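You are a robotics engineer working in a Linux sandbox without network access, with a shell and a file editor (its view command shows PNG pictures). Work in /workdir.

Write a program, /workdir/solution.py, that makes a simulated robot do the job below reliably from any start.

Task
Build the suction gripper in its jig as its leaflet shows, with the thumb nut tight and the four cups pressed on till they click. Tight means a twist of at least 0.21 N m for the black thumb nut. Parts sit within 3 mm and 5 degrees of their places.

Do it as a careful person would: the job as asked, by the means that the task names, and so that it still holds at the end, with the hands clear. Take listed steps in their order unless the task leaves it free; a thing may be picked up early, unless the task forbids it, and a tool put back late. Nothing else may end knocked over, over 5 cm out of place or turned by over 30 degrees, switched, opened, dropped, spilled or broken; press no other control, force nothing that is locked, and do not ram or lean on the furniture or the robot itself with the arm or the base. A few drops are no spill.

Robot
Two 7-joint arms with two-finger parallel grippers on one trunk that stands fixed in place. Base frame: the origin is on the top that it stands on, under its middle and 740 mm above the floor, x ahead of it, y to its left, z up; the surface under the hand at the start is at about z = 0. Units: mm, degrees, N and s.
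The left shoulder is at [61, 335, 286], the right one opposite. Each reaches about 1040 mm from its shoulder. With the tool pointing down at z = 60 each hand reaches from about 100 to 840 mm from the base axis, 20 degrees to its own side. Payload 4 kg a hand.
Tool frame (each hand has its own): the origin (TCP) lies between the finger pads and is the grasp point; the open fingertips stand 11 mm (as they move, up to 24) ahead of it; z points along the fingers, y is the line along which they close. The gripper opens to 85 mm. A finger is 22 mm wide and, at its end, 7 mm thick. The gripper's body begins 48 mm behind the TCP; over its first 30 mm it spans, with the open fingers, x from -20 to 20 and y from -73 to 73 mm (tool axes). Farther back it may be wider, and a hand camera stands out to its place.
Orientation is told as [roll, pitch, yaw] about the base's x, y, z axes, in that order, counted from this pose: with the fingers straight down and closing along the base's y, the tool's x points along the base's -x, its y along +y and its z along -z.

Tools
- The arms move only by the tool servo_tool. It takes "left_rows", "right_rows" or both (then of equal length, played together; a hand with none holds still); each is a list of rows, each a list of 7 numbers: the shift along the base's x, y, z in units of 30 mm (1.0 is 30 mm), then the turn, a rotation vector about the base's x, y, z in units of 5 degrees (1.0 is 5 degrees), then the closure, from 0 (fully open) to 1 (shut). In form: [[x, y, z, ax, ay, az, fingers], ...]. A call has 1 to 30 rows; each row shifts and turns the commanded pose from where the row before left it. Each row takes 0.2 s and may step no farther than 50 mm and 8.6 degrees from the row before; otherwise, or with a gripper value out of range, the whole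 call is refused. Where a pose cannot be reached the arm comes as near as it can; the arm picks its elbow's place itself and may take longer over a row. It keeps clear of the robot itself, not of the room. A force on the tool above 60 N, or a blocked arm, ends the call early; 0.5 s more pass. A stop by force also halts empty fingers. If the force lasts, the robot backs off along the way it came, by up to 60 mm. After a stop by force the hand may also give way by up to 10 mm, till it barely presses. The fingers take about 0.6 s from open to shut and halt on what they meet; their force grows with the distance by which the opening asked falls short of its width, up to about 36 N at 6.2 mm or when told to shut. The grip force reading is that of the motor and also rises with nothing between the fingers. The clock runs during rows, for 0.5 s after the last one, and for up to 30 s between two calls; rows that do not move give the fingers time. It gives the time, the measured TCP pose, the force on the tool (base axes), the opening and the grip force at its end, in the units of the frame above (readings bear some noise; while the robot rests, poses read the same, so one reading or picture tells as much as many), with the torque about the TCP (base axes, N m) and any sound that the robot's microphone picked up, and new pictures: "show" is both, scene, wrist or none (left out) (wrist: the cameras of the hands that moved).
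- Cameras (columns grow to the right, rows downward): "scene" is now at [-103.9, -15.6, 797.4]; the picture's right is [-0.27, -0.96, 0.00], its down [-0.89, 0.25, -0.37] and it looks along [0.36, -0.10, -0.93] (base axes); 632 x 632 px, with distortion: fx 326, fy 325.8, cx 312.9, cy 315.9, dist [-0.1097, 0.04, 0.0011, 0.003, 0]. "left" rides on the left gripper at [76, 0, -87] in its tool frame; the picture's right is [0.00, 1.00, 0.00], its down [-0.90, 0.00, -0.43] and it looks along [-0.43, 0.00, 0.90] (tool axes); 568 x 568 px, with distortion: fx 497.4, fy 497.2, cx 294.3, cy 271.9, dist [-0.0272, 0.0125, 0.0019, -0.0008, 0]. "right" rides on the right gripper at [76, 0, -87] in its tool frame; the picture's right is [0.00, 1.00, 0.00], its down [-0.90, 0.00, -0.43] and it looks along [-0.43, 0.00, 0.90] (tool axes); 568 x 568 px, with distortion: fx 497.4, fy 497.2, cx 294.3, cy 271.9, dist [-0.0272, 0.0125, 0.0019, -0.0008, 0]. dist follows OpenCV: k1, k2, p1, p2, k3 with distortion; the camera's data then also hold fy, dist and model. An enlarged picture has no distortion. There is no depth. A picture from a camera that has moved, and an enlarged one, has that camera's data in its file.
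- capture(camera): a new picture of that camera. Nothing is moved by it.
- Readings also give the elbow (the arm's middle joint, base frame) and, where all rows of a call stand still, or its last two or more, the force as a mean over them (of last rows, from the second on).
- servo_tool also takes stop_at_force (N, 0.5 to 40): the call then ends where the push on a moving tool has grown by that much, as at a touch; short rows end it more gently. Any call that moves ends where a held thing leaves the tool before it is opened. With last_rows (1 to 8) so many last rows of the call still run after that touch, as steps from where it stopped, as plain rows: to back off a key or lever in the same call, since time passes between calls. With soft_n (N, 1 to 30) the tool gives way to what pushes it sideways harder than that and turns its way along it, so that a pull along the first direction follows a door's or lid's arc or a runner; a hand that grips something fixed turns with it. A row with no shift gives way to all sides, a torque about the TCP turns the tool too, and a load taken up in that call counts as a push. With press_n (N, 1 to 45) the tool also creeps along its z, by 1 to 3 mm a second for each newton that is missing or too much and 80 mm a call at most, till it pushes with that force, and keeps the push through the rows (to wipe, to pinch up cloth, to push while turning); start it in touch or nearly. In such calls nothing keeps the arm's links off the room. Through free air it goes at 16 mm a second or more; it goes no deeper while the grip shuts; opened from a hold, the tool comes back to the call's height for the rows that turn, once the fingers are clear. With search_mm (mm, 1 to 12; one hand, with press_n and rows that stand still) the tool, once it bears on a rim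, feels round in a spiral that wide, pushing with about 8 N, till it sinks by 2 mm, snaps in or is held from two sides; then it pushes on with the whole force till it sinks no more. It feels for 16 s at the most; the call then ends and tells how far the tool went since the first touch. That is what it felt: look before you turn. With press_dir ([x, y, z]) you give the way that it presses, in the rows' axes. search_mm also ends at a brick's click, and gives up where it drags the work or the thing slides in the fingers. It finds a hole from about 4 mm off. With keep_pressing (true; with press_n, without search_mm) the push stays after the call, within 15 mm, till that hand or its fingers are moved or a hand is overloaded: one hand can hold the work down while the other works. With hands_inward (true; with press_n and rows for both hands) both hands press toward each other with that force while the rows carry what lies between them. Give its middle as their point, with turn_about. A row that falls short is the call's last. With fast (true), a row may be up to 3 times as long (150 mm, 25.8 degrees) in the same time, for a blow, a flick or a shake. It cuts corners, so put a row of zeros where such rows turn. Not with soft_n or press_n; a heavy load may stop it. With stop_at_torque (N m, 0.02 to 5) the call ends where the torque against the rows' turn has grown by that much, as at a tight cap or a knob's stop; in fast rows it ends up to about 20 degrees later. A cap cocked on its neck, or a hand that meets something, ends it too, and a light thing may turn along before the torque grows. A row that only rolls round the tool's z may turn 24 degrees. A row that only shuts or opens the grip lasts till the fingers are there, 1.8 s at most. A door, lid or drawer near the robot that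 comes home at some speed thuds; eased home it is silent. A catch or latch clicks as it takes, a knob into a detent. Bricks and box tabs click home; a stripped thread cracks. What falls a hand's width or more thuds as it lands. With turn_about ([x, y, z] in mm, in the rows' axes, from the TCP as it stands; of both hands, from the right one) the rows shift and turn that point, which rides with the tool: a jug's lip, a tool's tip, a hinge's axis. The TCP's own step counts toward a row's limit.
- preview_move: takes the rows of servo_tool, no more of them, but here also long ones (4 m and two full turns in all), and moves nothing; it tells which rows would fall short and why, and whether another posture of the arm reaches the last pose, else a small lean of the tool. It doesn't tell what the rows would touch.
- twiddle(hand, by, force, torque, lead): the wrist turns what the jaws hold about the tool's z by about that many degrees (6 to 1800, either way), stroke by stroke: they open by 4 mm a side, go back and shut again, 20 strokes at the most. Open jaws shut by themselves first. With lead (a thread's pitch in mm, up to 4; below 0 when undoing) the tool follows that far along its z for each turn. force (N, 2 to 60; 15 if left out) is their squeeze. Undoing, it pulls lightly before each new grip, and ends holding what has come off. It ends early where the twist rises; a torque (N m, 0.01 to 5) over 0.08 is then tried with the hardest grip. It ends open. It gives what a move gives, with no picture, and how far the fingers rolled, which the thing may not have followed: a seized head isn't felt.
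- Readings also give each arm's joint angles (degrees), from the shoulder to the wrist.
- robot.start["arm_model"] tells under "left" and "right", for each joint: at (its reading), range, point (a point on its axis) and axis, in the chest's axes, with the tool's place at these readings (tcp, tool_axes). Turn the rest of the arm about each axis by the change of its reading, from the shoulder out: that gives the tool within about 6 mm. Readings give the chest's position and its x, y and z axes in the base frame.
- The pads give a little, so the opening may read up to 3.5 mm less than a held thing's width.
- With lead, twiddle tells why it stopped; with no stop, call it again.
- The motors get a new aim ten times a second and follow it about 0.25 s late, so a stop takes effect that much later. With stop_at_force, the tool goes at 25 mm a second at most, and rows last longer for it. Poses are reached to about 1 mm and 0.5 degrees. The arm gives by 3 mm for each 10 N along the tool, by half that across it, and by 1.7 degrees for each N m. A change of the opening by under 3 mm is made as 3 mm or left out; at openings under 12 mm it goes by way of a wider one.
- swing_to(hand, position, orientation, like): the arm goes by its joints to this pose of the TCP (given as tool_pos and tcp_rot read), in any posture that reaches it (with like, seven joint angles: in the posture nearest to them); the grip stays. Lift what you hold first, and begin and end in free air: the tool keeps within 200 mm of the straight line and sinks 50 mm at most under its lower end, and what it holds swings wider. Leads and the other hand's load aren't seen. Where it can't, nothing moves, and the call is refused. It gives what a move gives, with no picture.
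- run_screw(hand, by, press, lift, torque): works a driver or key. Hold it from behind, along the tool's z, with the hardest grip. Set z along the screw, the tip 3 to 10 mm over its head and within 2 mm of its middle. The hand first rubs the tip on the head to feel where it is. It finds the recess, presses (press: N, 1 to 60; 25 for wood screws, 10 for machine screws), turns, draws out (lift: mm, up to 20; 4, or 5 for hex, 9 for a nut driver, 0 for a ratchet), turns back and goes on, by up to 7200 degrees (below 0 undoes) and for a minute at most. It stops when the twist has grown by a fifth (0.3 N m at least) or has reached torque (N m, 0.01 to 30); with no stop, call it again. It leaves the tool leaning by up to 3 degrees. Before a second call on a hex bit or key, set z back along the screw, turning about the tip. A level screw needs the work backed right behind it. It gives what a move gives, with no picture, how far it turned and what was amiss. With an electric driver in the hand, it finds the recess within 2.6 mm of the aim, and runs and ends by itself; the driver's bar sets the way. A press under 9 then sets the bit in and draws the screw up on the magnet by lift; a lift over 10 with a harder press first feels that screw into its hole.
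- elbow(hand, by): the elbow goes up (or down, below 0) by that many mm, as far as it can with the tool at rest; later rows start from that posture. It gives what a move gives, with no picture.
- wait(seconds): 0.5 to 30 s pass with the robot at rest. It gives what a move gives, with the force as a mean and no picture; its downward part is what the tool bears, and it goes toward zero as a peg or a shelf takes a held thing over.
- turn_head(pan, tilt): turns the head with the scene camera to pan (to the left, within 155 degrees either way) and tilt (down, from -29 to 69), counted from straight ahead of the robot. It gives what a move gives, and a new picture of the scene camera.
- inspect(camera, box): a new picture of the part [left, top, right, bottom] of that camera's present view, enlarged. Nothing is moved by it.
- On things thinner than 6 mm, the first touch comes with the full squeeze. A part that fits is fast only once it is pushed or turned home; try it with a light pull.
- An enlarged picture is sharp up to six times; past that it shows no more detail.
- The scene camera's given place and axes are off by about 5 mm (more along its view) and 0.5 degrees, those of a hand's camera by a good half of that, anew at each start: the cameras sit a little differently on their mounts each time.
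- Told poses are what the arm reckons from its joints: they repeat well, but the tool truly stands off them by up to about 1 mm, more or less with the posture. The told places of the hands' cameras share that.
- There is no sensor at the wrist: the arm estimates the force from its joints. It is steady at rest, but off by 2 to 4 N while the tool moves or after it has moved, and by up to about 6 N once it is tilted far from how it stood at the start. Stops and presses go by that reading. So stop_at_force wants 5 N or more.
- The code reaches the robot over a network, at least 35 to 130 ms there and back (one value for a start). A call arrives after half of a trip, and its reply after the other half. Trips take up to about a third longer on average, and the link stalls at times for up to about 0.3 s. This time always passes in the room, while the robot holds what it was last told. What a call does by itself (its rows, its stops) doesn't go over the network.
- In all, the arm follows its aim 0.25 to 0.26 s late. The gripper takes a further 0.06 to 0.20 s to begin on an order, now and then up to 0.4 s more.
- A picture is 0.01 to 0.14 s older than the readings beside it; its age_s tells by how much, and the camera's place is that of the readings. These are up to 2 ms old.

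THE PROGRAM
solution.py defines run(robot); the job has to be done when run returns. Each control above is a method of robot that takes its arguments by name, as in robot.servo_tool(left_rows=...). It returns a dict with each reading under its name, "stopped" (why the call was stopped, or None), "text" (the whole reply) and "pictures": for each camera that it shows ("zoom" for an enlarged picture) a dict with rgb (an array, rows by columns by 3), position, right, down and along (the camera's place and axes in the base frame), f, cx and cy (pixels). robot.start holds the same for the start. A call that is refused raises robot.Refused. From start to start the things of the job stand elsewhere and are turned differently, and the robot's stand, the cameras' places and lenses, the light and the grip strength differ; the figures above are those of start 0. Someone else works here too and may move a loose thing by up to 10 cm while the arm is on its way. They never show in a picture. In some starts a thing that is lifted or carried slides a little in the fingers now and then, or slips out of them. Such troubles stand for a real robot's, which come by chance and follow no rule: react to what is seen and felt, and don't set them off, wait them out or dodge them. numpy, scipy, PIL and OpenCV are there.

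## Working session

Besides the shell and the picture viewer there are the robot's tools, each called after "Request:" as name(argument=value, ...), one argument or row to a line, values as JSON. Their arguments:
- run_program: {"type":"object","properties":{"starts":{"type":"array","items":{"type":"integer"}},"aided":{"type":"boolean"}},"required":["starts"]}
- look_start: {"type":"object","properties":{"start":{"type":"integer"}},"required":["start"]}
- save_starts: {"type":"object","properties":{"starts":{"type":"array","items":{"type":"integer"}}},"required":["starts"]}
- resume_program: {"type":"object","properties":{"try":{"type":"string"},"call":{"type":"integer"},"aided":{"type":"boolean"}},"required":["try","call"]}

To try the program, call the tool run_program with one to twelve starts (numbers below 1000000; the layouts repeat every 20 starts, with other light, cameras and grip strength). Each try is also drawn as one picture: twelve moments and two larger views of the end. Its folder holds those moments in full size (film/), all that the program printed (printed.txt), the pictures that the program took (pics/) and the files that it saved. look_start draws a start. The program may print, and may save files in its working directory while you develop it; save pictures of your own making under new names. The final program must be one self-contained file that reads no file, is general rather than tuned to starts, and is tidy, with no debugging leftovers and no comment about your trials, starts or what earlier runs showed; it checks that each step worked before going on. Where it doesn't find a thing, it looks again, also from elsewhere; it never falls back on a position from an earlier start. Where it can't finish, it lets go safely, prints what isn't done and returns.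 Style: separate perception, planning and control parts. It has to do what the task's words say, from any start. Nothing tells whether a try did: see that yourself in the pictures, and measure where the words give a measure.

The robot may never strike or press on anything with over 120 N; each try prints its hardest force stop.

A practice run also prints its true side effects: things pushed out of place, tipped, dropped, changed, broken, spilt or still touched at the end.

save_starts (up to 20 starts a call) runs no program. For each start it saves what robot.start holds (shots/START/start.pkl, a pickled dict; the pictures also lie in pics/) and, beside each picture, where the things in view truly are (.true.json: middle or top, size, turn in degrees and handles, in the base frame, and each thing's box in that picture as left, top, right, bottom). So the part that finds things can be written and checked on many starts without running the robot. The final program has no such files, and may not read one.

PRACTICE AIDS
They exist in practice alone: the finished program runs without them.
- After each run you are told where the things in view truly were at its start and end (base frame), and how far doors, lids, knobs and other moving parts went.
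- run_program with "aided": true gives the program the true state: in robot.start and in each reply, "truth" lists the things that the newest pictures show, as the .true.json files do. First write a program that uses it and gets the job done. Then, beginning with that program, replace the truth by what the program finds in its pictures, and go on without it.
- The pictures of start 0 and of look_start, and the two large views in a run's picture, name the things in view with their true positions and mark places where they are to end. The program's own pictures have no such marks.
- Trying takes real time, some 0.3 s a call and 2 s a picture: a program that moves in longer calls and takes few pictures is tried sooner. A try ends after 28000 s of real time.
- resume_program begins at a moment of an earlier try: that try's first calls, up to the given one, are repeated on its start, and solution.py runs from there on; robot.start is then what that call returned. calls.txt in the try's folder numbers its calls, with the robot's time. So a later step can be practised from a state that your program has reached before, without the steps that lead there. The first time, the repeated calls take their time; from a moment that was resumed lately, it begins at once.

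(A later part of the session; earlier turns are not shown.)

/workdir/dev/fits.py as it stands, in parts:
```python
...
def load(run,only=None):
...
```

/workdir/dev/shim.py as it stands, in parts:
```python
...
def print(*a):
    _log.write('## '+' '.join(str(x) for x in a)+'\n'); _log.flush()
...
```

```bash
cd /workdir && cat src/50_job.py
```

```text
# =============================================================================
# The job
# =============================================================================

SURVEY_STRIPS = ((-500, 150), (-130, 520))
CALIBRATION_POSES = ((125, 190.0), (45, 115.0), (-35, 190.0), (-115, 115.0))   # roll and height
SAFE_HEIGHT = 120.0     # of the TCP, with the fingers clear of all parts
SEAT_TOLERANCE = 1.8
NUT_PITCH, NUT_TORQUE = 1.25, 0.33
CUP_PUSHES = (25.0, 32.0, 40.0)
MOVES_PER_STEP = 14


class Job:
    def __init__(self, robot):
        self.link = Link(robot)
        self.arms = {hand: Arm(self.link, hand) for hand in ("left", "right")}
        self.bench = Bench([arm.reach.shoulder for arm in self.arms.values()])
        self.arm = self.arms["left"]
        self.plan = None            # of the part that is in the working hand
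        self.head_offset = None

    def planner(self, but=None):
        return Planner(self.bench, {hand: arm.reach for hand, arm in self.arms.items()}, self.arm.hand, but)

    # ---- moving about ----

    def travel(self, goal, opening=None):
        """Takes the working hand to a pose above the parts."""
        arm, load = self.arm, self.plan and self.plan.load
        poses, gap = self.bench.route(arm.reach, arm.aim, arm.roll, goal, opening or arm.width, load)
        if gap <= 0:
            raise Trouble(f"the {arm.hand} arm has no clear way")
        if opening:
            arm.set_opening(opening)
        arm.follow(poses)

    def withdraw(self):
        arm = self.arm
        if not arm.parked and self.bench.jig is not None:
            self.travel(self.bench.over_jig(arm.reach, np.clip(arm.roll, -120, 120)))
        arm.park()

    def engage(self, hand):
        """Makes this arm the working one."""
        arm = self.arms[hand]
        if arm is not self.arm:
            self.withdraw()
            self.arm = arm
        if arm.parked:
            arm.follow(arm.route_to(self.bench.over_jig(arm.reach, 125)))

    # ---- knowing where things are ----

    def calibrate(self):
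        """Finds how the working hand's camera sits, and with it the jig's true place."""
        arm, bench, views = self.arm, self.bench, []
        arm.correction = np.eye(4)
        for roll, height in CALIBRATION_POSES:
            arm.follow(arm.route_to(bench.over_jig(arm.reach, roll, height)))
            views.append(arm.look().without(bench.seated))
        rough = found_near(views[2], JIG, [bench.jig.pose @ turn(z=yaw) for yaw in (-2, 0, 2)], 25)
        arm.correction, jig = camera_correction(views, rough)
        if jig.score < 0.4:
            raise Trouble(f"the {arm.hand} hand's camera doesn't make out the jig")
        bench.jig = jig

    def head_views(self):
        """Enlarged pictures of the bench from the head, with the arms out of the way."""
        self.withdraw()
        for arm in self.arms.values():
            arm.park()
        whole = View.of(self.link.call("turn_head", pan=0, tilt=62)["pictures"]["scene"])
        views = []
        for strip in SURVEY_STRIPS:
            pixels = whole.project(grid((20, 600), strip, [0]))
            middle, half = (pixels.min(0) + pixels.max(0)) / 2, np.ptp(pixels, axis=0).max() / 2
            middle = np.clip(middle, half, len(whole.rgb) - half)
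            views.append(View.of(self.link.picture("scene", (*(middle - half), *(middle + half)))))
        return views

    def find_jig(self, head_views):
        """Finds the jig, and sets the three cameras right by it."""
        jigs = things_in(head_views, {JIG: 1})
        if not jigs:
            raise Trouble("the jig isn't to be seen")
        self.bench.jig = jigs[0]
        for hand in self.arms:
            self.engage(hand)
            self.calibrate()
        self.head_offset = shift(*(self.bench.jig.pose - jigs[0].pose)[:3, 3])

    def survey(self):
        """Finds the loose parts and whatever else is on the bench; what has changed is examined closely."""
        bench, views = self.bench, self.head_views()
        robot = [piece for arm in self.arms.values() for piece in arm.bulk()] + [MAST]
        is_first = self.head_offset is None
        if is_first:
            self.find_jig(views)
        views = [view.bare(self.head_offset).without([bench.jig] + bench.seated) for view in views]
        seen = things_in(views, bench.wanted())
        if is_first:
            bench.loose = seen
        for thing in list(bench.loose):
            if not any(is_same(thing, other) for other in seen):
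                bench.lose(thing)
        rest = [view.without(bench.loose, 4).hiding(robot, np.eye(4)) for view in views]
        bench.clutter = np.vstack([clutter_in(view) for view in rest])
        for kind in filter(bench.lacks, bench.wanted()):
            news = [thing.middle for thing in seen
                    if thing.kind is kind and not any(is_same(other, thing) for other in bench.loose)]
            spots = [spot for view in rest for spot in colour_spots(view, kind) if on_bench(spot)]
            self.search(kind, bench.leads(kind, news, spots))
        bench.clutter = np.vstack([clutter_in(view.without(bench.loose, 4)) for view in rest])

    def search(self, kind, places):
        """Examines one place after another till no part of the kind is missing."""
        bench = self.bench
        for place in places:
            if bench.lacks(kind):
                bench.add(self.examine(kind, place))

    def examine(self, kind, place):
        """Looks for a part round a place, from several sides; gives it, however it lies, or None."""
        bench, room = self.bench, self.bench.room()
        tools = {hand: viewpoints(place, arm.reach, room) for hand, arm in self.arms.items()}
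        hand = min(tools, key=lambda hand: (-len(tools[hand]), hand != self.arm.hand))
        if len(tools[hand]) < 2:
            return None
        self.engage(hand)
        views = (self.look_from(tool) for tool in tools[hand])
        first = next(views)
        guesses = guesses_round(first, kind, place, bench.known)
        return located([first, *views], guesses, bench.known) if guesses else None

    def look_from(self, tool):
        self.travel(tool, Arm.FULL_OPENING)
        return self.arm.look()

    def see_again(self, thing, radius):
        """Updates a loose thing's pose from the hand's camera."""
        others = [other for other in self.bench.known if other is not thing]
        seen = found_again(self.arm.look(), thing, others, radius)
        if seen is None:
            self.bench.lose(thing)
            raise Trouble(f"the {thing.kind.name} isn't where it was")
        thing.pose, thing.score = seen.pose, seen.score

    def measure_load(self):
        """Finds how the part sits in the hand; gives the jig as the same picture shows it."""
        arm, bench, plan, view = self.arm, self.bench, self.plan, self.arm.look()
        load = fitted_in_hand(view.bare(), arm.pose, plan.load, arm.width)
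        if load.score < LEAST_IN_HAND:
            raise Trouble(f"the {load.kind.name} isn't in the hand as it should be")
        plan.load = load
        covered = view.without(bench.seated + [load.moved(arm.pose)], 6)
        return refined([covered], bench.jig, (0.8, 0.8, 0.2, 0.0, 0.0, 0.2), 2.0)

    def check_assembly(self):
        """Looks at the parts in the jig, if in doubt from more sides; those that aren't seated count as lost."""
        bench, doubtful = self.bench, self.bench.unsecured
        if doubtful:
            self.engage(self.arm.hand)
            doubtful = bench.out_of_place(doubtful, [self.arm.look()])
        if doubtful:
            views = [self.look_from(bench.over_jig(self.arm.reach, roll, 150.0)) for roll in (-100, 0, 100)]
            doubtful = bench.out_of_place(doubtful, views)
        for step in doubtful:
            bench.done.remove(step)
            bench.lose(bench.at_seat(step))
        return not doubtful

    # ---- taking and setting down ----

    def choose_plan(self, step, skip):
        """A way to move a part on that the arm can follow, passing over the first few ways."""
        for thing in self.bench.to_move(step.kind):
            for plans in self.planner(thing).ways(thing, step):
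                for plan in plans[skip:] + plans[:skip]:
                    self.engage(plan.hand)
                    arm, release = self.arm, plan.goal @ inv(plan.load.pose)
                    there = arm.route_to(look_pose(plan.grasp))[::-4][::-1]
                    back = arm.reach.route(carrying(plan.grasp, plan.load), carrying(release, plan.load))
                    if arm.can_follow(there + [plan.grasp] + back[::-3][::-1] + [release]):
                        return plan
        raise Trouble(f"no {step.kind.name} is in sight and in reach")

    def take(self, plan):
        arm, thing, width = self.arm, plan.thing, plan.grip.width
        self.travel(look_pose(plan.grasp), plan.opening)
        self.see_again(thing, 25)
        if self.bench.room(thing).hand_clearance(plan.grasp, plan.opening) <= 0:
            raise Trouble(f"there is no room for the fingers round the {thing.kind.name}")
        arm.follow([look_pose(plan.grasp)] + straight(look_pose(plan.grasp), raised(plan.grasp, 30), 20))
        self.see_again(thing, 8)
        arm.go_straight(raised(plan.grasp, 28))
        grasp = plan.grasp
        self.bench.lose(thing)
        if arm.feel_down(28, 4.0) and (arm.pose - grasp)[2, 3] > 2:
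            raise Trouble(f"the fingers met something on the way down to the {thing.kind.name}")
        arm.shut()
        if not width - (14 if thing.kind is CUP else 4.5) < arm.width < width + 2.5:
            raise Trouble(f"the fingers didn't get the {thing.kind.name}")
        load = thing.moved(inv(arm.pose))
        plan.load = load.moved(shift(y=-(load.pose @ plan.grip.frame)[1, 3]))
        self.bench.lost.remove(thing)
        self.plan = plan
        arm.go_straight(carrying(arm.aim, plan.load), 15)
        self.measure_load()

    def carry_over(self, goal):
        """Takes the held part to above a pose; gives the tool's pose with the part in that pose."""
        arm, load = self.arm, self.plan.load
        if load.moved(arm.pose).bottom < CARRY_HEIGHT - 5:
            arm.go_straight(carrying(arm.aim, load), 15)
        self.travel(carrying(goal @ inv(load.pose), load))
        self.measure_load()
        return goal @ inv(self.plan.load.pose)

    def let_go(self):
        """Opens the hand; gives the part as it then lies."""
        arm, load = self.arm, self.plan.load
        arm.ease_off()
        thing = load.moved(arm.pose)
        arm.open_to(max(arm.width, self.plan.grip.width) + RELEASE_BY)
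        self.plan = None
        return thing

    def rise_from(self, thing):
        self.arm.rise_to(max(self.arm.pose[2, 3] + 70, thing.top + 50, SAFE_HEIGHT))

    def set_down(self, goal):
        """Lays the held part on the bench."""
        tool = self.carry_over(goal)
        self.arm.follow([carrying(tool, self.plan.load)])
        self.arm.go_straight(raised(tool, 15), 15)
        self.arm.feel_down(22, 2.0)
        thing = self.let_go()
        self.bench.loose.append(Thing(thing.kind, goal, 1.0))
        self.rise_from(thing)

    # ---- putting a part in ----

    def line_up(self, step, in_jig):
        """Holds the part right above its place; gives the tool's pose with the part seated."""
        arm = self.arm
        for _ in range(3):
            tool = self.measure_load().pose @ in_jig @ inv(self.plan.load.pose)
            hover = raised(tool, step.entry + HOVER_GAP)
            miss = inv(arm.pose) @ hover
            arm.go_straight(hover)
            if norm(miss[:3, 3]) < 2.0 and norm(rotation_vector(miss)) < 2.0:
                break
        return tool

    def insert(self, step):
        """Lowers the held part into its place."""
        arm, goal = self.arm, self.seat_for(step)
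        tool, in_jig = self.carry_over(goal), inv(self.bench.jig.pose) @ goal
        if self.bench.room().hand_clearance(tool, arm.width) <= 0:
            raise Trouble(f"the {step.kind.name} has slid too far in the hand")
        arm.follow([carrying(tool, self.plan.load)]
                   + straight(carrying(tool, self.plan.load), raised(tool, step.entry + HOVER_GAP), 15))
        for _ in range(3):
            tool = self.line_up(step, in_jig)
            arm.feel_down(step.entry + HOVER_GAP + 3.0, 2.0)
            if (arm.pose - tool)[2, 3] > step.rest + SEAT_TOLERANCE:
                arm.feel_round()
            if (arm.pose - tool)[2, 3] < step.rest + SEAT_TOLERANCE:
                return
            arm.rise_to(tool[2, 3] + step.entry + HOVER_GAP)
        raise Trouble(f"the {step.kind.name} doesn't go into its place")

    def seat_for(self, step):
        goal = next(self.planner().seats(self.plan, step), None)
        if goal is None:
            raise Trouble(f"the {step.kind.name} can't be put in as it is held")
        return goal

    def press_home(self, sounds_before):
        """Presses the held cup down till it clicks."""
        for force in CUP_PUSHES:
            self.arm.feel_down(force / 2 + 8, 1.5, force)
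            self.arm.ease_off()
            if any("snap" in sound or "click" in sound for sound in self.link.sounds[sounds_before:]):
                return
        raise Trouble("the suction cup doesn't click")

    def tighten(self, step):
        """Takes the nut anew with the tool upright, and turns it down till a further try doesn't turn it."""
        arm, seat = self.arm, self.bench.at_seat(step).pose
        nut = Thing(NUT, flat(*seat[:2, 3], heading(arm.aim), seat[2, 3] + step.rest))
        arm.follow(straight(arm.aim, nut.pose @ inv(held(nut, GRIPS[NUT][0], 0.0).pose), 5.0))
        for _ in range(10):
            rolled, tight = arm.twiddle(1800, NUT_PITCH, NUT_TORQUE)
            if tight and rolled < 20:
                return
        raise Trouble("the thumb nut doesn't come tight")

    def assemble(self, step):
        """Puts the held part in, fastens it if it needs that, and looks at the result."""
        sounds_before = len(self.link.sounds)
        self.insert(step)
        if step.kind is CUP:
            self.press_home(sounds_before)
        thing = self.let_go()
        if step.kind is NUT:
            self.bench.lose(thing)
            self.tighten(step)
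            self.bench.lost.remove(thing)
        self.bench.done.append(step)
        self.rise_from(thing)
        if not self.check_assembly():
            raise Trouble("a part in the jig isn't seated")

    # ---- the whole ----

    def advance(self, step, moves):
        """Moves one part: into its place if that can be done, else off the jig or more upright."""
        bench = self.bench
        if not any(thing.kind is step.kind for thing in bench.loose):
            self.search(step.kind, bench.sweep(step.kind))
        plan = self.choose_plan(step, moves // 2 % 6)
        self.take(plan)
        if plan.step is None:
            self.set_down(plan.goal)
        else:
            self.assemble(step)

    def put_away(self):
        """Lays the held part on a free spot, as upright as the grip allows."""
        plan, planner = self.plan, self.planner()
        self.arm.rise_to(carrying(self.arm.pose, plan.load)[2, 3])
        choices = sorted(rests(plan.load.kind, plan.grip), key=turns_to_upright)
        goal = next(chain.from_iterable(planner.places(replace(plan, rest=rest)) for rest in choices), None)
        if goal is None:
            raise Trouble(f"there is no room to set the {plan.load.kind.name} down")
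        try:
            self.set_down(goal)
        except Trouble as trouble:
            if self.plan is None or not self.arm.holds:
                raise
            print(f"{trouble}; lowering it where it is")
            self.arm.feel_down(self.arm.pose[2, 3], 4.0)
            self.bench.lose(self.let_go())

    def recover(self):
        """Gets the working hand empty and above the parts."""
        arm = self.arm
        if self.plan is not None:
            arm.shut()
            if arm.holds:
                self.put_away()
            else:
                self.bench.lose(self.plan.load.moved(arm.pose))
                self.plan = None
        elif arm.holds:
            arm.open_to(arm.width + OPEN_BY[0])
        arm.rise_to(SAFE_HEIGHT)

    def build(self):
        """Works through the steps, taking stock anew after each trouble."""
        moves, is_sure = Counter(), False
        while self.bench.to_do:
            step = self.bench.to_do[0]
            moves[step] += 1
            if moves[step] > MOVES_PER_STEP:
                return
            try:
                if not is_sure:
                    self.recover()
                    self.check_assembly()
                    self.survey()
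                    is_sure = True
                self.advance(self.bench.to_do[0], moves[step] - 1)
            except Trouble as trouble:
                print(f"{step.kind.name}: {trouble}")
                is_sure = False

    def run(self):
        self.build()
        if self.bench.to_do:
            print("not done:", ", ".join(step.kind.name for step in self.bench.to_do))
        for _ in range(3):
            try:
                self.recover()
                return self.withdraw()
            except Trouble as trouble:
                print(f"withdrawing: {trouble}")


def run(robot):
    Job(robot).run()
```

```bash
cd /workdir && cat dev/shim.py dev/xdrop.py dev/lg.py dev/sm.py dev/t_plan.py dev/ed.py; ls; ls runs 2>/dev/null | tail -5
```

```text
# ---------------- development shim ----------------
import pickle as _pk, time as _tm, builtins as _bi, traceback as _tb
_log=None; _n=[0]; _truth={}
def print(*a):
    _log.write('## '+' '.join(str(x) for x in a)+'\n'); _log.flush()
def _r(x,n=1): return np.round(np.array(x,float),n).tolist()
_call0=Link.call
def _call(self,control,**k):
    r=_call0(self,control,**k); _n[0]+=1
    h='left' if 'left_rows' in k else 'right' if 'right_rows' in k else k.get('hand')
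    s=f"{_n[0]:3d} t{self.readings['time_s']:.0f} {control[:7]}"
    if control=='preview_move': s+=' '+r['text'][:250].replace('\n',' ')
    elif h:
        o={a:b for a,b in k.items() if 'rows' not in a and a!='hand'}
        if h+'_rows' in k: s+=f" n{len(k[h+'_rows'])} d{_r(np.sum(k[h+'_rows'],0)[:3]*30)}"
        s+=f" {h[0]} {o or ''} p{r[h+'_tool_pos']} r{r[h+'_tcp_rot']} F{r[h+'_contact_force']} w{r[h+'_grip_width']} j{[round(j) for j in r[h+'_joint angles']][2:]} e{round(r[h+'_elbow'][2])}"
        known=('left joints','right joints','left_','right_','time_s','chest','head pan','truth','pictures')
        extra=[l for l in r['text'].split('\n') if l.strip() and not l.startswith(known)]
        if r['stopped'] or extra: s+=f" T{r[h+'_torque']} STOP={r['stopped']} | "+' / '.join(l for l in extra if l!=r['stopped'])[:400]
    else: s+=' '+str(k.get('camera',''))
    _log.write(s+'\n'); _log.flush()
    return r
Link.call=_call
_V=[]
def _note(tag,**k): _V.append(dict(tag=tag,n=_n[0],**k))
def _vw(v): return dict(n=getattr(v,'_n',_n[0]),pose=v.pose,f=v.focal,c=v.centre,hidden=np.packbits(v.hidden))
def _th(t): return t and (t.kind.name,t.pose,t.score)
_lk0=Arm.look
def _lk(self):
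    v=_lk0(self); v._n=_n[0]; _truth['now']=self.link.readings.get('truth',[]); return v
Arm.look=_lk
_NM={'hub':'hub','cup holder':'holder','long blue arm':'blue arm','short black arm':'black arm','clamp disc':'disc','thumb nut':'nut','suction cup':'suction cup'}
def _true(kind,place,far=40):
    c=[t for t in _truth.get('now',[]) if t['name'].endswith(_NM[kind.name]) and norm(place-t['centre'])<far]
    return min(c,key=lambda t:norm(place-t['centre'])) if c else None
def _vs(T,R=np.eye(3),far=40):
    t=_true(T.kind,T.middle,far)
    return f" TRUE d{_r(R@(t['centre']-T.middle))} tilt {t['tilt']}" if t else ''
_fh0=fitted_in_hand
def fitted_in_hand(view,tool,load,opening):
    L=_fh0(view,tool,load,opening); T=L.moved(tool)
    print(f"HELD {T.kind.name} s{L.score:.2f} moved{_r(L.middle-load.middle)} {_r(rotation_vector(L.pose@inv(load.pose)))} tilt {tilt(T.pose):.1f}"+_vs(T,tool[:3,:3].T))
    _note('held',views=[_vw(view)],tool=tool,load=_th(load),opening=opening,out=_th(T),truth=_true(T.kind,T.middle)); return L
fitted_in_hand.__doc__=''
_fa0=found_again
def found_again(view,thing,others,radius):
    t=_fa0(view,thing,others,radius)
    print('AGAIN',thing.kind.name,(f"s{t.score:.2f} moved{_r(t.middle-thing.middle)}"+_vs(t)) if t else 'GONE'+_vs(thing,far=150))
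    _note('again',views=[_vw(view)],thing=_th(thing),known=[_th(o) for o in others],radius=radius,out=_th(t),truth=_true(thing.kind,thing.middle)); return t
_gr0=guesses_round
def guesses_round(view,kind,place,known):
    t0=_tm.process_time(); g=_gr0(view,kind,place,known); t=_true(kind,place,110)
    print('GUESS',kind.name,'at',_r(place,0),[(*np.rint(x.middle[:2]).astype(int).tolist(),round(tilt(x.pose)),round(float(x.score),2)) for x in g[:4]],'TRUE',t and (_r(t['centre'],0),t['tilt']),f'cpu{_tm.process_time()-t0:.0f}')
    _note('guess',views=[_vw(view)],kind=kind.name,place=place,known=[_th(o) for o in known],out=_th(g[0]) if g else None,truth=_truth.get('now')); _truth['place']=place; return g
_lo0=located
def located(views,guesses,known):
    t0=_tm.process_time(); t=_lo0(views,guesses,known)
    print('LOCATED',guesses[0].kind.name,(f"s{t.score:.2f} {_r(t.middle)} tilt {tilt(t.pose):.0f} bottom {t.bottom:.1f}"+_vs(t)) if t else 'NONE',f'cpu{_tm.process_time()-t0:.0f}')
    _note('located',views=[_vw(v) for v in views],kind=guesses[0].kind.name,place=_truth['place'],known=[_th(o) for o in known],out=_th(t),truth=_truth.get('now')); return t
_ip0=is_in_place
def is_in_place(views,expected,others):
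    ok=_ip0(views,expected,others); s=refined([v.among(others) for v in views],expected,(1.5,1.5,2.,2.,2.,2.))
    print('PLACE' if ok else 'DOUBT',expected.kind.name,len(views),f"s{s.score:.2f} d{_r(s.middle-expected.middle)} tilt {tilt(s.pose):.1f}",_vs(expected))
    _note('place',views=[_vw(v) for v in views],thing=_th(expected),known=[_th(o) for o in others],out=_th(s)); return ok
_ml0=Job.measure_load
def _ml(self):
    j=_ml0(self); _truth['jig']=f"jig {_r((j.pose-self.bench.jig.pose)[:3,3])} s{j.score:.2f}"; return j
Job.measure_load=_ml
_cb0=Job.calibrate
def _cb(self):
    _cb0(self); c=self.arm.correction; print('CAL',_r(c[:3,3]),_r(rotation_vector(c),2),_r(self.bench.jig.pose[:2,3]),round(heading(self.bench.jig.pose),2),round(self.bench.jig.score,2))
Job.calibrate=_cb
_lu0=Job.line_up
def _lu(self,*a):
    _truth['tool']=t=_lu0(self,*a); print('LINED',_truth['jig']); return t
Job.line_up=_lu
_fd0=Arm.feel_down
def _fd(self,*a,**k):
    r=_fd0(self,*a,**k)
    if 'tool' in _truth and norm((self.pose-_truth['tool'])[:2,3])<8: print('GAP',round((self.pose-_truth['tool'])[2,3],1))
    return r
Arm.feel_down=_fd
_fr0=Arm.feel_round
def _fr(self): _fr0(self); print('SEARCH GAP',_r((self.pose-_truth['tool'])[:3,3]))
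Arm.feel_round=_fr
_sv0=Job.survey
def _sv(self):
    _sv0(self); b=self.bench; print('SURVEY',[(t.kind.name[-4:],*np.rint(t.middle[:2]).astype(int).tolist(),round(float(t.score),2)) for t in b.loose],'MISSING' if len(b.loose)<len(b.to_do) else '')
    _pk.dump(dict(clutter=b.clutter,loose=[_th(t) for t in b.loose],jig=b.jig.pose,done=[STEPS.index(s) for s in b.done],cor={h:a.correction for h,a in self.arms.items()},head=self.head_offset),open(f'survey{_n[0]}.pkl','wb'))
Job.survey=_sv
_tk0=Job.take
def _tk(self,plan):
    _truth.pop('tool',None); t=plan.thing; pit=lambda T:round(math.degrees(math.asin(np.clip(-T[2,0],-1,1))))
    print('TAKE',t.kind.name,_r(t.middle,0),'tilt',round(tilt(t.pose)),plan.hand,'open',plan.opening-plan.grip.width,'touch',contact(plan.load,plan.grip),'pitch',pit(plan.grasp),'seat' if plan.step else f"TO {_r(plan.goal[:2,3],0)} tilt {tilt(plan.goal):.0f} pitch {pit(plan.goal@inv(plan.load.pose))}")
    _tk0(self,plan)
Job.take=_tk
_rt0=Bench.route
def _rt(self,*a):
    r=_rt0(self,*a)
    if r[1]<8: print('TIGHT route',round(r[1],1))
    return r
Bench.route=_rt
_run0=run
def run(robot):
    global _log
    _log=open('log.txt','w'); t0=_tm.process_time()
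    try: _run0(robot)
    except Exception: print(_tb.format_exc()); _bi.print(_tb.format_exc()[-400:])
    finally:
        print('cpu',round(_tm.process_time()-t0)); _pk.dump(_V,open('fits.pkl','wb'))


# drops parts on purpose, tilted, somewhere on the way
_co0=Job.carry_over
_rng=None; _DROP=dict(p=0.4,most=7); _drops=[0]
def _co(self,goal):
    global _rng
    arm,plan=self.arm,self.plan
    if _rng is None: _rng=np.random.default_rng(int(abs(self.bench.jig.pose[1,3])*1000)+int(_tm.time())%1000)
    if plan.step is not None and _drops[0]<_DROP['most'] and _rng.random()<_DROP['p'] and not getattr(plan,'tried',0):
        _drops[0]+=1
        poses=arm.route_to(carrying(goal@inv(plan.load.pose),plan.load)); k=int(len(poses)*max(_rng.uniform(-.6,1.1),0))
        if k: arm.follow(poses[:k])
        here=arm.aim; room=self.bench.room()
        for _ in range(20):
            t=here@turn(y=_rng.uniform(-45,45)*(.3 if plan.load.kind in BARS else 1))@turn(x=_rng.uniform(-15,15))
            if arm.reach.strain(t)<20 and room.hand_clearance(t,60)>15: break
        else: t=here
        arm.go_straight(t); L=plan.load.moved(t); print('DROP',plan.load.kind.name,_r(L.middle,0),'tilt',round(tilt(L.pose)))
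        arm.open_to(plan.grip.width+25); arm.go_straight(here); arm.shut()
        raise Trouble('dropped on purpose')
    plan.tried=1
    return _co0(self,goal)
Job.carry_over=_co
import sys,re,glob
# compact log: lg.py run [from to] ; -a all lines
a=[x for x in sys.argv[1:] if x!='-a']; full='-a' in sys.argv
for run in sorted(glob.glob('/workdir/runs/'+a[0]+'*')):
    lo,hi=(int(a[1]),int(a[2])) if len(a)>1 else (0,9999); n=0; print('=====',run.split('/')[-1])
    for l in open(run+'/log.txt'):
        l=l.rstrip()
        m=re.match(r' *(\d+) t',l)
        if m: n=int(m[1])
        if not lo<=n<=hi: continue
        l=l.replace('stopped in row','row').replace('the force on the tool changed by as much as was asked; the commanded pose now lies on the row\'s line, as far along as the tool got','TOUCH').replace('servo_t ','').replace(', ',',').replace("{'stop_at_force': 7.0}",'sf')
        l=re.sub(r' T\[.*?\]','',l); l=re.sub(r' KEYS.*','',l); l=re.sub(r'\((left|right) hand\): ','',l)
        if l.startswith('##'): print(f'{n}',l[2:].strip()[:300])
        elif not m: print(l[:200])
        elif full and 'inspect' not in l or ('STOP' in l and not l.endswith('TOUCH | ')) or 'short' in l: print(l[:430])
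import sys,re,glob
# only odd things: sm.py RUN [-s]
for run in sorted(glob.glob('/workdir/runs/'+sys.argv[1]+'*'),key=lambda r:(r.split('start')[0],int(r.split('start')[-1]))):
    print('=====',run.split('/')[-1]); n=0; take=''; odd=False; jams=0
    for l in open(run+'/log.txt'):
        l=l.rstrip(); m=re.match(r' *(\d+) t',l)
        if m:
            n=int(m[1])
            s=re.search(r'STOP=(.*?) \| (.*?)$',l)
            if s and ('above' in s[1] or 'blocked' in s[1] or ('heard' in l and 'snap' not in l and 'thud' not in l)): print(n,'STOP',s[1][:90],'|',re.findall(r'heard: [a-z ]*',l))
            if 'fall short' in l: print(n,'PREVIEW',l[l.index('preview')+8:][:110])
            continue
        l=l[3:] if l.startswith('##') else l
        l=l.replace(', ',',').replace('cup holder','holder').replace('suction cup','cup').replace('.0,',',').replace('.0]',']')
        v=[float(x) for x in re.findall(r'-?\d+\.?\d*',l)]
        if l.startswith('TAKE'):
            take=l[5:]; odd=' TO ' in l or ' tilt 0 ' not in l or 'open 18' not in l or abs(v[-1])>20
            if odd: print(n,l)
            continue
        if l.startswith('SURVEY'):
            if "-s" in sys.argv: print(n,l[:420])
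            elif "MISSING" in l: print(n,"MISSING")
            continue
        if l.startswith(('CAL','LINED','PLACE')) and not(l.startswith('CAL') and v[-1]<.65): continue
        if l.startswith('DOUBT') and v[0]==1: continue
        if l.startswith('AGAIN') and 'GONE' not in l and v[0]>.55 and (len(v)<5 or max(map(abs,v[4:7]))<2.2): continue
        if l.startswith('HELD') and not(v[0]<.42 or max(map(abs,v[1:7]))>1.8 or (len(v)>8 and max(map(abs,v[8:11]))>2.6)): continue
        if l.startswith('GAP'):
            g=float(l.split()[1])
            if g>1.8 and not('nut' in take and 4<g<9.3):
                jams+=1
                if not(4<g<6.5): print(n,l,take[:12])
            continue
        if l.startswith('SEARCH') and v[-1]<1.8: continue
        if l.startswith('cpu'): l+=f' jams {jams}'
        print(n,l[:190])
from t_bias import *
rng=np.random.default_rng(int(sys.argv[1]) if len(sys.argv)>1 else 0)
SH=[(60,330,285.8),(60,-330,285.8)]; R={'left':Reach(SH[0]),'right':Reach(SH[1])}
pit=lambda T:round(math.degrees(math.asin(np.clip(-T[2,0],-1,1))))
D=pickle.load(open('/workdir/runs/018_start6/survey25.pkl','rb'))
def bench():
    b=Bench(SH); b.jig=Thing(JIG,D['jig']); b.clutter=D['clutter']; b.loose=[Thing(K[k],p,.7) for k,p in D['loose']]; return b
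def show(p): return f"{p.hand[0]} w{p.grip.width:.0f} o{p.opening-p.grip.width:.0f} c{contact(p.load,p.grip)} p{pit(p.grasp)}->{pit(p.goal@inv(p.load.pose))} "+('seat' if p.step else f"{p.goal[:2,3].round()} t{tilt(p.goal):.0f}")
b=bench()
for s in STEPS:
    t0=time.time(); t=b.to_move(s.kind)[0]; P=next(Planner(b,R,'left',t).ways(t,s)); print(s.kind.name,show(P[0]),len(P),round(time.time()-t0,1),'tip z',apply(P[0].grasp,(0,0,finger_reach(P[0].grip.width)))[2].round(1)); b.loose.remove(t); b.done.append(s)
for kind,att in [(HOLDER,turn(y=90)),(CUP,turn(y=90)),(CUP,turn(y=180)),(HUB,turn(y=90)),(HUB,turn(x=90)),(NUT,turn(y=90)),(NUT,turn(y=180)),(DISC,turn(y=180)),(SHORT_ARM,turn(x=90)),(LONG_ARM,turn(x=180))]*2:
    b=bench(); room=b.room()
    while True:
        t=Thing(kind,flat(rng.uniform(130,470),rng.uniform(-380,300),rng.uniform(0,360))@att); t=t.moved(shift(z=-t.bottom))
        if room.load_clearance(t)>10 and not b.is_over_jig(t.skin): break
    b.loose.append(t); s=next(s for s in STEPS if s.kind is kind); out=f'{kind.name} {t.middle.round()} tilt {tilt(t.pose):.0f}:'; t0=time.time()
    for _ in range(5):
        P=next(Planner(b,R,'left',t).ways(t,s),None)
        if not P: out+=' STUCK'; break
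        out+=' | '+show(P[0])
        if P[0].step: break
        t.pose=P[0].goal
    print(out,round(time.time()-t0,1))
def sub(f,a,b):
    s=open(f).read(); assert s.count(a)==1,(f,a,s.count(a)); open(f,'w').write(s.replace(a,b))
def between(f,a,b,new):
    s=open(f).read(); assert s.count(a)==1,(f,a,s.count(a)); i=s.index(a); j=s.index(b,i+1) if b else len(s); open(f,'w').write(s[:i]+new+s[j:])
build.sh
dev
pics
runs
shots
solution.py
src
start0
019_start3
019_start6
020_start6
021_start0
021_start3
```

```bash
cd /workdir && python3 dev/sm.py 021 | cut -c1-220 | head -150
```

```text
===== 021_start0
165 AGAIN short black arm GONE TRUE d[-80.3,3.9,-0] tilt 0
165 short black arm: the short black arm isn't where it was
182 GUESS short black arm at [371,32,7] [(371,33,0,1.05),(371,33,0,1.05),(371,33,180,0.96),(371,33,180,0.96)] TRUE ([371,33,7],0) cpu16
186 LOCATED short black arm s0.88 [370.4,33.3,7.1] tilt 1 bottom -0.2 TRUE d[0.6,-0.3,-0.1] tilt 0 cpu34
197 DROP short black arm [372,35,115] tilt 5
200 short black arm: dropped on purpose
218 GUESS short black arm at [371,37,7] [(370,38,0,1.06),(371,38,0,1.05),(370,38,180,0.96),(371,38,180,0.95)] TRUE ([371,38,7],0) cpu15
222 LOCATED short black arm s0.87 [370.7,37.5,6.8] tilt 1 bottom -0.5 TRUE d[0.3,0.5,0.2] tilt 0 cpu33
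237 DROP short black arm [375,39,121] tilt 13
240 short black arm: dropped on purpose
259 GUESS short black arm at [373,26,7] [(374,26,0,1.05),(374,26,0,0.96),(373,28,45,0.94),(374,26,180,0.93)] TRUE ([373,26,7],0) cpu14
263 LOCATED short black arm s0.80 [373.6,25.8,6.9] tilt 0 bottom -0.4 TRUE d[-0.6,0.2,0.1] tilt 0 cpu33
277 DROP short black arm [368,28,122] tilt 17
280 short black arm: dropped on purpose
298 GUESS short black arm at [363,37,7] [(362,38,180,1.14),(362,38,180,1.06),(362,38,0,1.04),(363,38,0,0.96)] TRUE ([362,38,7],180) cpu15
302 LOCATED short black arm s0.87 [362,37.9,7] tilt 180 bottom -0.2 TRUE d[0,0.1,0] tilt 180 cpu33
306 TAKE short black arm [362,38,7] tilt 180 right open 18.0 touch 154 pitch 30 TO [396,148] tilt 90 pitch -60
327 TAKE short black arm [400,154,63] tilt 90 left open 18.0 touch 133 pitch -50 TO [370,94] tilt 0 pitch 40
327 TIGHT route 2.9
329 AGAIN short black arm GONE TRUE d[36,63.6,-55.9] tilt 180
329 short black arm: the short black arm isn't where it was
336 short black arm: the left arm fell short of its aim
339 short black arm: the left arm fell short of its aim
342 short black arm: the left arm fell short of its aim
345 short black arm: the left arm fell short of its aim
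348 short black arm: the left arm fell short of its aim
351 short black arm: the left arm fell short of its aim
354 short black arm: the left arm fell short of its aim
357 short black arm: the left arm fell short of its aim
357 not done: short black arm,clamp disc,thumb nut,cup,cup,cup,cup
359 withdrawing: the left arm fell short of its aim
361 withdrawing: the left arm fell short of its aim
363 withdrawing: the left arm fell short of its aim
363 cpu 252 jams 1
===== 021_start3
40 DROP hub [305,-19,119] tilt 18
43 hub: dropped on purpose
54 GUESS hub at [306,-19,15] [(326,-37,112,0.52),(349,-53,90,0.45),(366,-36,112,0.39),(332,-10,90,0.38)] TRUE None cpu8
58 LOCATED hub NONE cpu22
61 GUESS hub at [321,-95,20] [(325,-30,112,0.44),(392,-114,90,0.42),(393,-28,90,0.41),(293,-23,112,0.39)] TRUE None cpu8
65 LOCATED hub NONE cpu21
68 GUESS hub at [278,100,30] [(265,93,90,0.81),(259,100,90,0.7),(264,92,90,0.67),(299,115,90,0.63)] TRUE ([261,98,21],90) cpu9
72 LOCATED hub s0.62 [262.7,99,20.8] tilt 89 bottom -0.4 TRUE d[-1.7,-1,0.2] tilt 90 cpu22
73 TAKE hub [263,99,21] tilt 89 right open 18.0 touch 349 pitch 30 TO [160,100] tilt 0 pitch -59
75 AGAIN hub s0.55 moved[0.4,-0.1,0] TRUE d[-2.1,-0.8,0.2] tilt 90
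77 AGAIN hub s0.61 moved[1.3,0.1,0] TRUE d[-3.4,-0.9,0.2] tilt 90
82 HELD hub s0.72 moved[-1.2,-0,-0.1] [0,-0,-0.1] tilt 89.1 TRUE d[3.7,-0.3,-1.7] tilt 90
84 HELD hub s0.86 moved[2.7,-0.1,0.5] [0,-1.7,0.1] tilt 1.6 TRUE d[0.6,-0.2,-1.1] tilt 0
124 DROP holder [246,-11,113] tilt 36
127 holder: dropped on purpose
140 GUESS holder at [250,-18,15] [(318,15,135,0.78),(272,-47,158,0.68),(220,-93,158,0.62),(220,-92,22,0.6)] TRUE ([215,-107,10],90) cpu2
144 LOCATED holder s0.67 [215.1,-106.7,9.7] tilt 90 bottom -0.1 TRUE d[-0.1,-0.3,0.3] tilt 90 cpu10
199 DROP holder [461,-101,111] tilt 21
202 holder: dropped on purpose
220 GUESS holder at [215,-107,15] [(217,-103,90,0.94),(217,-102,158,0.85),(216,-120,135,0.82),(215,-119,22,0.76)] TRUE ([215,-107,10],90) cpu2
224 LOCATED holder s0.67 [215.1,-106.5,9.6] tilt 90 bottom -0.2 TRUE d[-0.1,-0.5,0.4] tilt 90 cpu9
227 GUESS holder at [459,-97,15] [(478,-119,158,0.89),(489,-134,112,0.86),(480,-124,22,0.79),(485,-129,68,0.7)] TRUE ([486,-137,10],90) cpu1
231 LOCATED holder s0.67 [486.8,-136.9,10] tilt 91 bottom 0.2 TRUE d[-0.8,-0.1,0] tilt 90 cpu9
235 TAKE holder [487,-137,10] tilt 91 right open 18.0 touch 3 pitch -48 TO [160,-5] tilt 0 pitch 41
242 holder: the fingers didn't get the holder
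249 holder: the right arm fell short of its aim
252 holder: the right arm fell short of its aim
255 holder: the right arm fell short of its aim
258 holder: the right arm fell short of its aim
261 holder: the right arm fell short of its aim
264 holder: the right arm fell short of its aim
267 holder: the right arm fell short of its aim
270 holder: the right arm fell short of its aim
273 holder: the right arm fell short of its aim
276 holder: the right arm fell short of its aim
279 holder: the right arm fell short of its aim
282 holder: the right arm fell short of its aim
282 not done: holder,holder,long blue arm,short black arm,clamp disc,thumb nut,cup,cup,cup,cup
284 withdrawing: the right arm fell short of its aim
286 withdrawing: the right arm fell short of its aim
288 withdrawing: the right arm fell short of its aim
288 cpu 166 jams 0
```

```bash
cd /workdir && python3 dev/lg.py 021_start0 303 345 -a | cut -c1-260; python3 dev/lg.py 021_start3 233 256 -a | cut -c1-260; python3 - <<'E'
import pickle
s=pickle.load(open('/workdir/shots/0/start.pkl','rb'))
import numpy as np
for h in ('left','right'):
    m=s['arm_model'][h]; print(h, {k:(np.round(v,3).tolist() if not isinstance(v,str) else v) for k,v in m.items()})
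E
```

```text
===== 021_start0
303 t736 n7 d[-3.6,-137.2,38.4] l  p[321.8,-100.7,188.4] r[-0.1,-0.2,31.0] F[-1.1,1.5,0.2] w85.1 j[-26,84,16,64,77] e632
304 t740 n20 d[9.1,680.6,181.0] l  p[330.9,579.5,369.7] r[0.1,0.1,90.1] F[-0.1,-0.8,-0.1] w85.1 j[20,87,-3,86,136] e703
305 t744 n15 d[-9.4,479.5,-180.9] r  p[322.2,-99.7,190.2] r[0.0,-0.1,-13.6] F[0.0,1.4,-0.5] w85.1 j[-34,113,12,53,112] e689
306 t744 preview every row is in reach
306 TAKE short black arm [362.0,38.0,7.0] tilt 180 right open 18.0 touch 154 pitch 30 TO [396.0,148.0] tilt 90 pitch -60
307 t750 n27 d[13.6,143.9,-71.3] r  p[334.9,44.6,117.4] r[-0.5,-30.0,168.9] F[2.7,0.9,0.1] w40.6 j[1,83,-25,73,-38] e581
308 AGAIN short black arm s0.86 moved[0.3,-0.6,0.0] TRUE d[-0.3,0.7,0.0] tilt 180
309 t752 n7 d[0.3,-0.6,-59.8] r  p[334.7,44.4,58.1] r[-0.4,-30.1,168.4] F[0.5,1.0,-0.7] w40.6 j[1,85,-26,67,-35] e551
310 AGAIN short black arm s0.83 moved[-0.1,0.3,0.0] TRUE d[-0.2,0.4,0.0] tilt 180
311 t754 n3 d[-0.0,0.1,-1.9] r  p[335.2,44.7,55.9] r[-0.4,-30.1,168.4] F[2.1,1.2,0.2] w40.3 j[1,85,-26,66,-35] e550
312 t756 n9 d[0.0,0.0,-28.0] r sf p[334.7,44.1,27.5] r[-0.4,-30.1,168.4] F[1.8,1.8,1.2] w40.3 j[0,85,-26,64,-34] e533
313 t757 n3 d[0.0,0.0,0.0] r  p[334.7,44.1,27.4] r[-0.3,-30.1,168.3] F[1.8,0.8,1.6] w22.1 j[0,85,-26,64,-34] e533
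314 t760 n10 d[0.0,0.0,106.8] r  p[334.7,44.3,134.8] r[-0.4,-30.2,168.4] F[3.0,3.2,0.1] w22.1 j[1,82,-24,75,-39] e588
315 HELD short black arm s0.76 moved[0.0,0.5,0.2] [0.0,0.0,0.5] tilt 179.8 TRUE d[-0.1,0.2,0.2] tilt 180
316 t765 n18 d[54.7,93.1,7.3] r  p[388.8,137.2,143.0] r[0.9,59.7,-118.9] F[0.8,0.2,-1.6] w22.1 j[22,134,20,-56,-18] e603
317 HELD short black arm s0.78 moved[1.5,0.3,0.3] [0.0,0.0,0.1] tilt 90.2 TRUE d[-1.8,-0.5,-0.4] tilt 90
318 t766 n3 d[-0.6,-0.9,-1.2] r  p[388.7,136.1,141.9] r[0.9,59.7,-118.9] F[2.7,1.1,-2.0] w22.1 j[22,134,20,-57,-18] e602
319 t768 n9 d[0.0,-0.0,-93.1] r  p[388.3,136.0,48.9] r[0.9,59.7,-118.9] F[-1.0,1.3,-2.4] w22.1 j[20,132,14,-72,-16] e504
320 t771 n13 d[0.0,0.0,-22.0] r sf p[388.7,136.4,34.6] r[0.6,60.1,-119.2] F[0.3,3.3,-0.3] w22.1 j[19,132,13,-74,-16] e486 STOP=row 11 TOUCH |
321 t773 n3 d[0.0,0.0,0.0] r  p[388.7,136.4,34.5] r[1.1,59.7,-118.7] F[0.5,2.5,-2.8] w32.3 j[19,132,13,-73,-16] e488
322 t776 n12 d[0.0,0.0,142.4] r  p[388.1,136.1,176.7] r[1.1,59.8,-118.7] F[0.0,0.8,-1.1] w32.3 j[21,134,21,-50,-18] e632
323 t780 n12 d[-68.0,-236.5,13.0] r  p[320.1,-101.0,189.3] r[0.0,0.0,-156.5] F[0.9,1.1,1.5] w32.3 j[4,115,-1,52,-16] e694
324 t784 n15 d[9.4,-479.3,181.0] r  p[329.7,-581.1,369.9] r[0.2,-0.1,-90.1] F[0.9,-0.7,-0.1] w32.3 j[35,88,-4,86,138] e702
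325 t786 swing_t r {'position': [330.0,-580.0,370.8],'orientation': [0.0,0.0,-89.99999999999999],'like': [-42,8,0,88,0,84,132]} p[330.4,-580.4,370.8] r[0.1,-0.1,-90.1] F[0.6,0.8,0.2] w32.3 j[1,87,0,86,133] e703
326 t791 n20 d[-9.4,-680.5,-180.6] l  p[321.5,-101.1,189.7] r[0.1,-0.1,-3.7] F[-0.9,0.8,-0.6] w85.1 j[-30,84,19,65,110] e629
327 t791 preview every row is in reach
327 TAKE short black arm [400.0,154.0,63.0] tilt 90 left open 18.0 touch 133 pitch -50 TO [370.0,94.0] tilt 0 pitch 40
327 TIGHT route 2.9
328 t794 n13 d[89.7,273.2,-62.8] l  p[411.7,171.6,127.0] r[0.2,50.1,60.2] F[-0.4,-1.6,-2.5] w40.3 j[-30,100,-22,64,134] e562
329 AGAIN short black arm GONE TRUE d[36.0,63.6,-55.9] tilt 180
329 short black arm: the short black arm isn't where it was
330 t796 n3 d[0.0,0.0,-0.2] l  p[411.8,171.6,127.0] r[0.2,50.1,60.2] F[-0.6,-1.5,-2.5] w40.3 j[-30,100,-22,64,134] e562
331 DOUBT cup holder 1 s0.00 d[0.0,0.0,0.0] tilt 0.0  TRUE d[-0.7,0.4,0.0] tilt 0
331 PLACE cup holder 1 s0.72 d[-0.2,0.3,-0.7] tilt 0.2  TRUE d[-0.7,0.9,0.0] tilt 0
331 PLACE long blue arm 1 s0.65 d[-0.4,0.2,-0.1] tilt 0.7  TRUE d[-0.7,0.6,0.0] tilt 0
332 t802 n25 d[-90.0,-273.0,23.0] l  p[322.6,-101.9,150.1] r[-0.1,0.1,-138.7] F[-0.9,-0.4,1.3] w85.1 j[-47,87,-146,-64,53] e592
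334 t806 n16 d[-0.3,0.2,-0.0] l  p[322.4,-102.1,149.9] r[0.0,0.1,121.4] F[-1.7,-0.5,-0.1] w85.1 j[-69,86,-128,-75,140] e534
336 t808 n16 d[-0.3,0.2,0.0] l  p[322.3,-101.9,150.0] r[-0.1,0.2,69.6] F[-1.8,-0.5,1.4] w85.1 j[-118,87,-91,-117,175] e308 STOP=None | left hand out of reach,approached as far as the arm can: row 8 (row 8: joint 6,7 at its end (1 is at the shoulder); short by 
336 short black arm: the left arm fell short of its aim
337 t809 n3 d[0.0,0.0,0.0] l  p[322.4,-101.9,150.1] r[-0.1,0.2,69.6] F[-1.0,-1.0,0.5] w85.1 j[-118,87,-91,-117,175] e308
338 PLACE cup holder 1 s0.75 d[-0.8,0.2,-0.1] tilt 0.2  TRUE d[-0.7,0.4,0.0] tilt 0
338 PLACE cup holder 1 s0.76 d[-0.6,0.9,-0.5] tilt 0.1  TRUE d[-0.7,0.9,0.0] tilt 0
338 PLACE long blue arm 1 s0.89 d[-0.8,0.6,-0.1] tilt 2.1  TRUE d[-0.7,0.6,0.0] tilt 0
339 t811 n12 d[-1.6,1.3,40.0] l  p[321.9,-101.9,149.7] r[0.0,0.2,69.2] F[-0.8,0.3,0.2] w85.1 j[-117,87,-91,-117,176] e308 STOP=None | left hand out of reach,approached as far as the arm can: row 1 (row 1: joint 6,7 at its end (1 is at the shoulder); short by 4
339 short black arm: the left arm fell short of its aim
340 t812 n3 d[0.0,0.0,0.0] l  p[322.0,-101.9,149.8] r[0.0,0.2,69.2] F[-0.7,0.2,0.4] w85.1 j[-117,87,-91,-117,176] e308
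341 PLACE cup holder 1 s0.77 d[-1.0,0.4,-0.1] tilt 0.2  TRUE d[-0.7,0.4,0.0] tilt 0
341 PLACE cup holder 1 s0.76 d[-0.7,1.1,-0.4] tilt 0.2  TRUE d[-0.7,0.9,0.0] tilt 0
341 PLACE long blue arm 1 s0.90 d[-0.8,0.8,-0.8] tilt 1.7  TRUE d[-0.7,0.6,0.0] tilt 0
342 t813 n12 d[-1.2,1.3,40.3] l  p[320.7,-100.8,149.8] r[0.0,0.2,69.2] F[-1.1,-1.2,-1.2] w85.1 j[-118,87,-91,-117,175] e308 STOP=None | left hand out of reach,approached as far as the arm can: row 1 (row 1: joint 6,7 at its end (1 is at the shoulder); short by
342 short black arm: the left arm fell short of its aim
343 t814 n3 d[0.0,0.0,0.0] l  p[320.7,-100.8,149.8] r[0.0,0.2,69.2] F[-0.9,-1.2,-1.2] w85.1 j[-118,87,-91,-117,175] e308
344 PLACE cup holder 1 s0.77 d[-0.7,0.3,-0.2] tilt 0.3  TRUE d[-0.7,0.4,0.0] tilt 0
344 PLACE cup holder 1 s0.76 d[-0.6,0.9,-0.5] tilt 0.2  TRUE d[-0.7,0.9,0.0] tilt 0
344 PLACE long blue arm 1 s0.90 d[-0.5,0.6,-1.2] tilt 1.4  TRUE d[-0.7,0.6,0.0] tilt 0
345 t816 n12 d[0.0,0.2,40.2] l  p[319.6,-100.7,150.9] r[0.0,0.2,68.7] F[0.3,-1.5,-0.7] w85.1 j[-118,87,-91,-117,176] e309 STOP=None | left hand out of reach,approached as far as the arm can: row 1 (row 1: joint 6,7 at its end (1 is at the shoulder); short by 4
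345 short black arm: the left arm fell short of its aim
===== 021_start3
233 t586 n19 d[8.6,629.6,180.8] l  p[330.5,579.9,370.1] r[-0.1,0.0,90.2] F[-0.1,1.8,-1.9] w84.7 j[22,87,-3,86,136] e703
234 t591 n17 d[-8.7,530.6,-180.6] r  p[320.7,-48.6,190.4] r[-0.1,-0.1,-8.0] F[0.4,0.4,-0.7] w66.2 j[-39,107,17,56,107] e675
235 t591 preview every row is in reach
235 TAKE cup holder [487.0,-137.0,10.0] tilt 91 right open 18.0 touch 3 pitch -48 TO [160.0,-5.0] tilt 0 pitch 41
236 t594 n12 d[168.5,-96.2,-67.5] r  p[490.3,-145.2,122.6] r[22.9,47.6,-36.6] F[-0.3,1.9,0.5] w38.5 j[-45,88,-11,62,135] e498
237 AGAIN cup holder s0.70 moved[0.0,0.6,0.0] TRUE d[-0.8,-0.7,0.2] tilt 90
238 t596 n7 d[-0.2,0.6,-60.0] r  p[489.5,-143.9,62.7] r[22.4,48.0,-36.4] F[0.1,2.3,2.0] w38.5 j[-43,87,-9,58,138] e455
239 AGAIN cup holder s0.73 moved[0.1,0.2,0.0] TRUE d[-0.9,-0.8,0.2] tilt 90
240 t598 n3 d[0.2,-0.0,-2.0] r  p[490.5,-144.4,60.9] r[22.7,47.7,-36.2] F[-0.4,3.1,2.2] w38.5 j[-43,87,-9,58,138] e454
241 t600 n9 d[0.0,0.0,-28.0] r sf p[490.1,-144.2,33.1] r[22.7,47.7,-36.2] F[0.6,2.4,2.9] w38.5 j[-41,87,-9,56,140] e436
242 t602 n3 d[0.0,0.0,0.0] r  p[491.0,-144.9,36.1] r[23.0,47.8,-36.0] F[1.1,1.8,7.9] w0.0 j[-42,87,-9,56,140] e437
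242 cup holder: the fingers didn't get the cup holder
243 t603 n8 d[0.0,0.0,87.3] r  p[490.1,-144.4,66.4] r[22.6,47.6,-36.2] F[1.1,2.5,0.8] w0.0 j[-43,87,-10,58,139] e460 STOP=row 3 the held thing left the tool; the commanded pose is now the measured one |
244 DOUBT hub 1 s0.04 d[0.2,0.2,0.0] tilt 0.1  TRUE d[-1.3,-0.4,0.5] tilt 0
244 DOUBT cup holder 1 s0.00 d[0.0,0.0,0.0] tilt 0.0  TRUE d[-1.3,-0.4,0.0] tilt 0
244 DOUBT cup holder 1 s0.00 d[0.0,0.0,0.0] tilt 0.0  TRUE d[-1.4,-0.4,0.0] tilt 0
245 t609 n27 d[-168.8,94.8,83.6] r  p[319.8,-49.7,149.1] r[0.1,0.1,127.0] F[1.9,1.0,1.4] w85.1 j[-54,111,-148,-53,47] e644
247 t613 n16 d[0.8,0.1,0.5] r  p[321.3,-49.6,149.2] r[0.0,0.1,-132.9] F[1.6,1.0,0.1] w85.1 j[-78,111,-128,-68,128] e573
249 t616 n16 d[0.0,0.0,0.3] r  p[321.3,-49.4,149.3] r[0.1,0.1,-60.5] F[0.9,-0.7,0.3] w85.1 j[-121,111,-104,-117,175] e308 STOP=None | right hand out of reach,approached as far as the arm can: row 11 (row 11: joint 6,7 at its end (1 is at the shoulder); short b
249 cup holder: the right arm fell short of its aim
250 t618 n3 d[0.0,0.0,0.0] r  p[321.2,-49.5,149.2] r[0.1,-0.1,-60.6] F[0.9,-0.6,0.4] w85.1 j[-120,111,-104,-117,175] e309
251 PLACE hub 1 s0.77 d[-0.3,-0.9,-1.9] tilt 1.2  TRUE d[-1.3,-0.4,0.5] tilt 0
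251 PLACE cup holder 1 s0.86 d[-0.6,-0.9,-1.0] tilt 0.9  TRUE d[-1.3,-0.4,0.0] tilt 0
251 PLACE cup holder 1 s0.77 d[-0.6,-0.4,-0.4] tilt 0.2  TRUE d[-1.4,-0.4,0.0] tilt 0
252 t619 n9 d[0.0,-0.2,40.7] r  p[320.3,-49.4,148.9] r[0.1,-0.1,-60.1] F[1.9,-0.8,-0.2] w85.1 j[-120,111,-104,-117,175] e309 STOP=None | right hand out of reach,approached as far as the arm can: row 1 (row 1: joint 6,7 at its end (1 is at the shoulder); short 
252 cup holder: the right arm fell short of its aim
253 t620 n3 d[0.0,0.0,0.0] r  p[320.3,-49.5,149.0] r[0.1,-0.1,-60.1] F[1.9,-0.8,-0.1] w85.1 j[-120,111,-104,-117,176] e309
254 PLACE hub 1 s0.76 d[-0.3,-0.8,-1.8] tilt 0.9  TRUE d[-1.3,-0.4,0.5] tilt 0
254 PLACE cup holder 1 s0.82 d[-0.5,-0.7,-1.0] tilt 1.0  TRUE d[-1.3,-0.4,0.0] tilt 0
254 PLACE cup holder 1 s0.76 d[-0.5,-0.4,-0.4] tilt 0.4  TRUE d[-1.4,-0.4,0.0] tilt 0
255 t622 n9 d[1.0,-0.2,41.1] r  p[319.1,-49.3,149.9] r[0.2,-0.1,-60.1] F[2.3,-0.4,-0.5] w85.1 j[-121,111,-104,-117,175] e310 STOP=None | right hand out of reach,approached as far as the arm can: row 1 (row 1: joint 6,7 at its end (1 is at the shoulder); short 
255 cup holder: the right arm fell short of its aim
256 t623 n3 d[0.0,0.0,0.0] r  p[319.1,-49.3,149.8] r[0.1,-0.1,-60.1] F[2.3,-0.4,-0.5] w85.1 j[-121,111,-104,-117,175] e310Traceback (most recent call last):
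  File "<stdin>", line 5, in <module>
    return _wrapfunc(a, 'round', decimals=decimals, out=out)
    return _wrapit(obj, method, *args, **kwds)
    result = getattr(arr, method)(*args, **kwds)
numpy._core._exceptions._UFuncOutputCastingError: Cannot cast ufunc 'multiply' output from dtype('float64') to dtype('bool') with casting rule 'same_kind'
```

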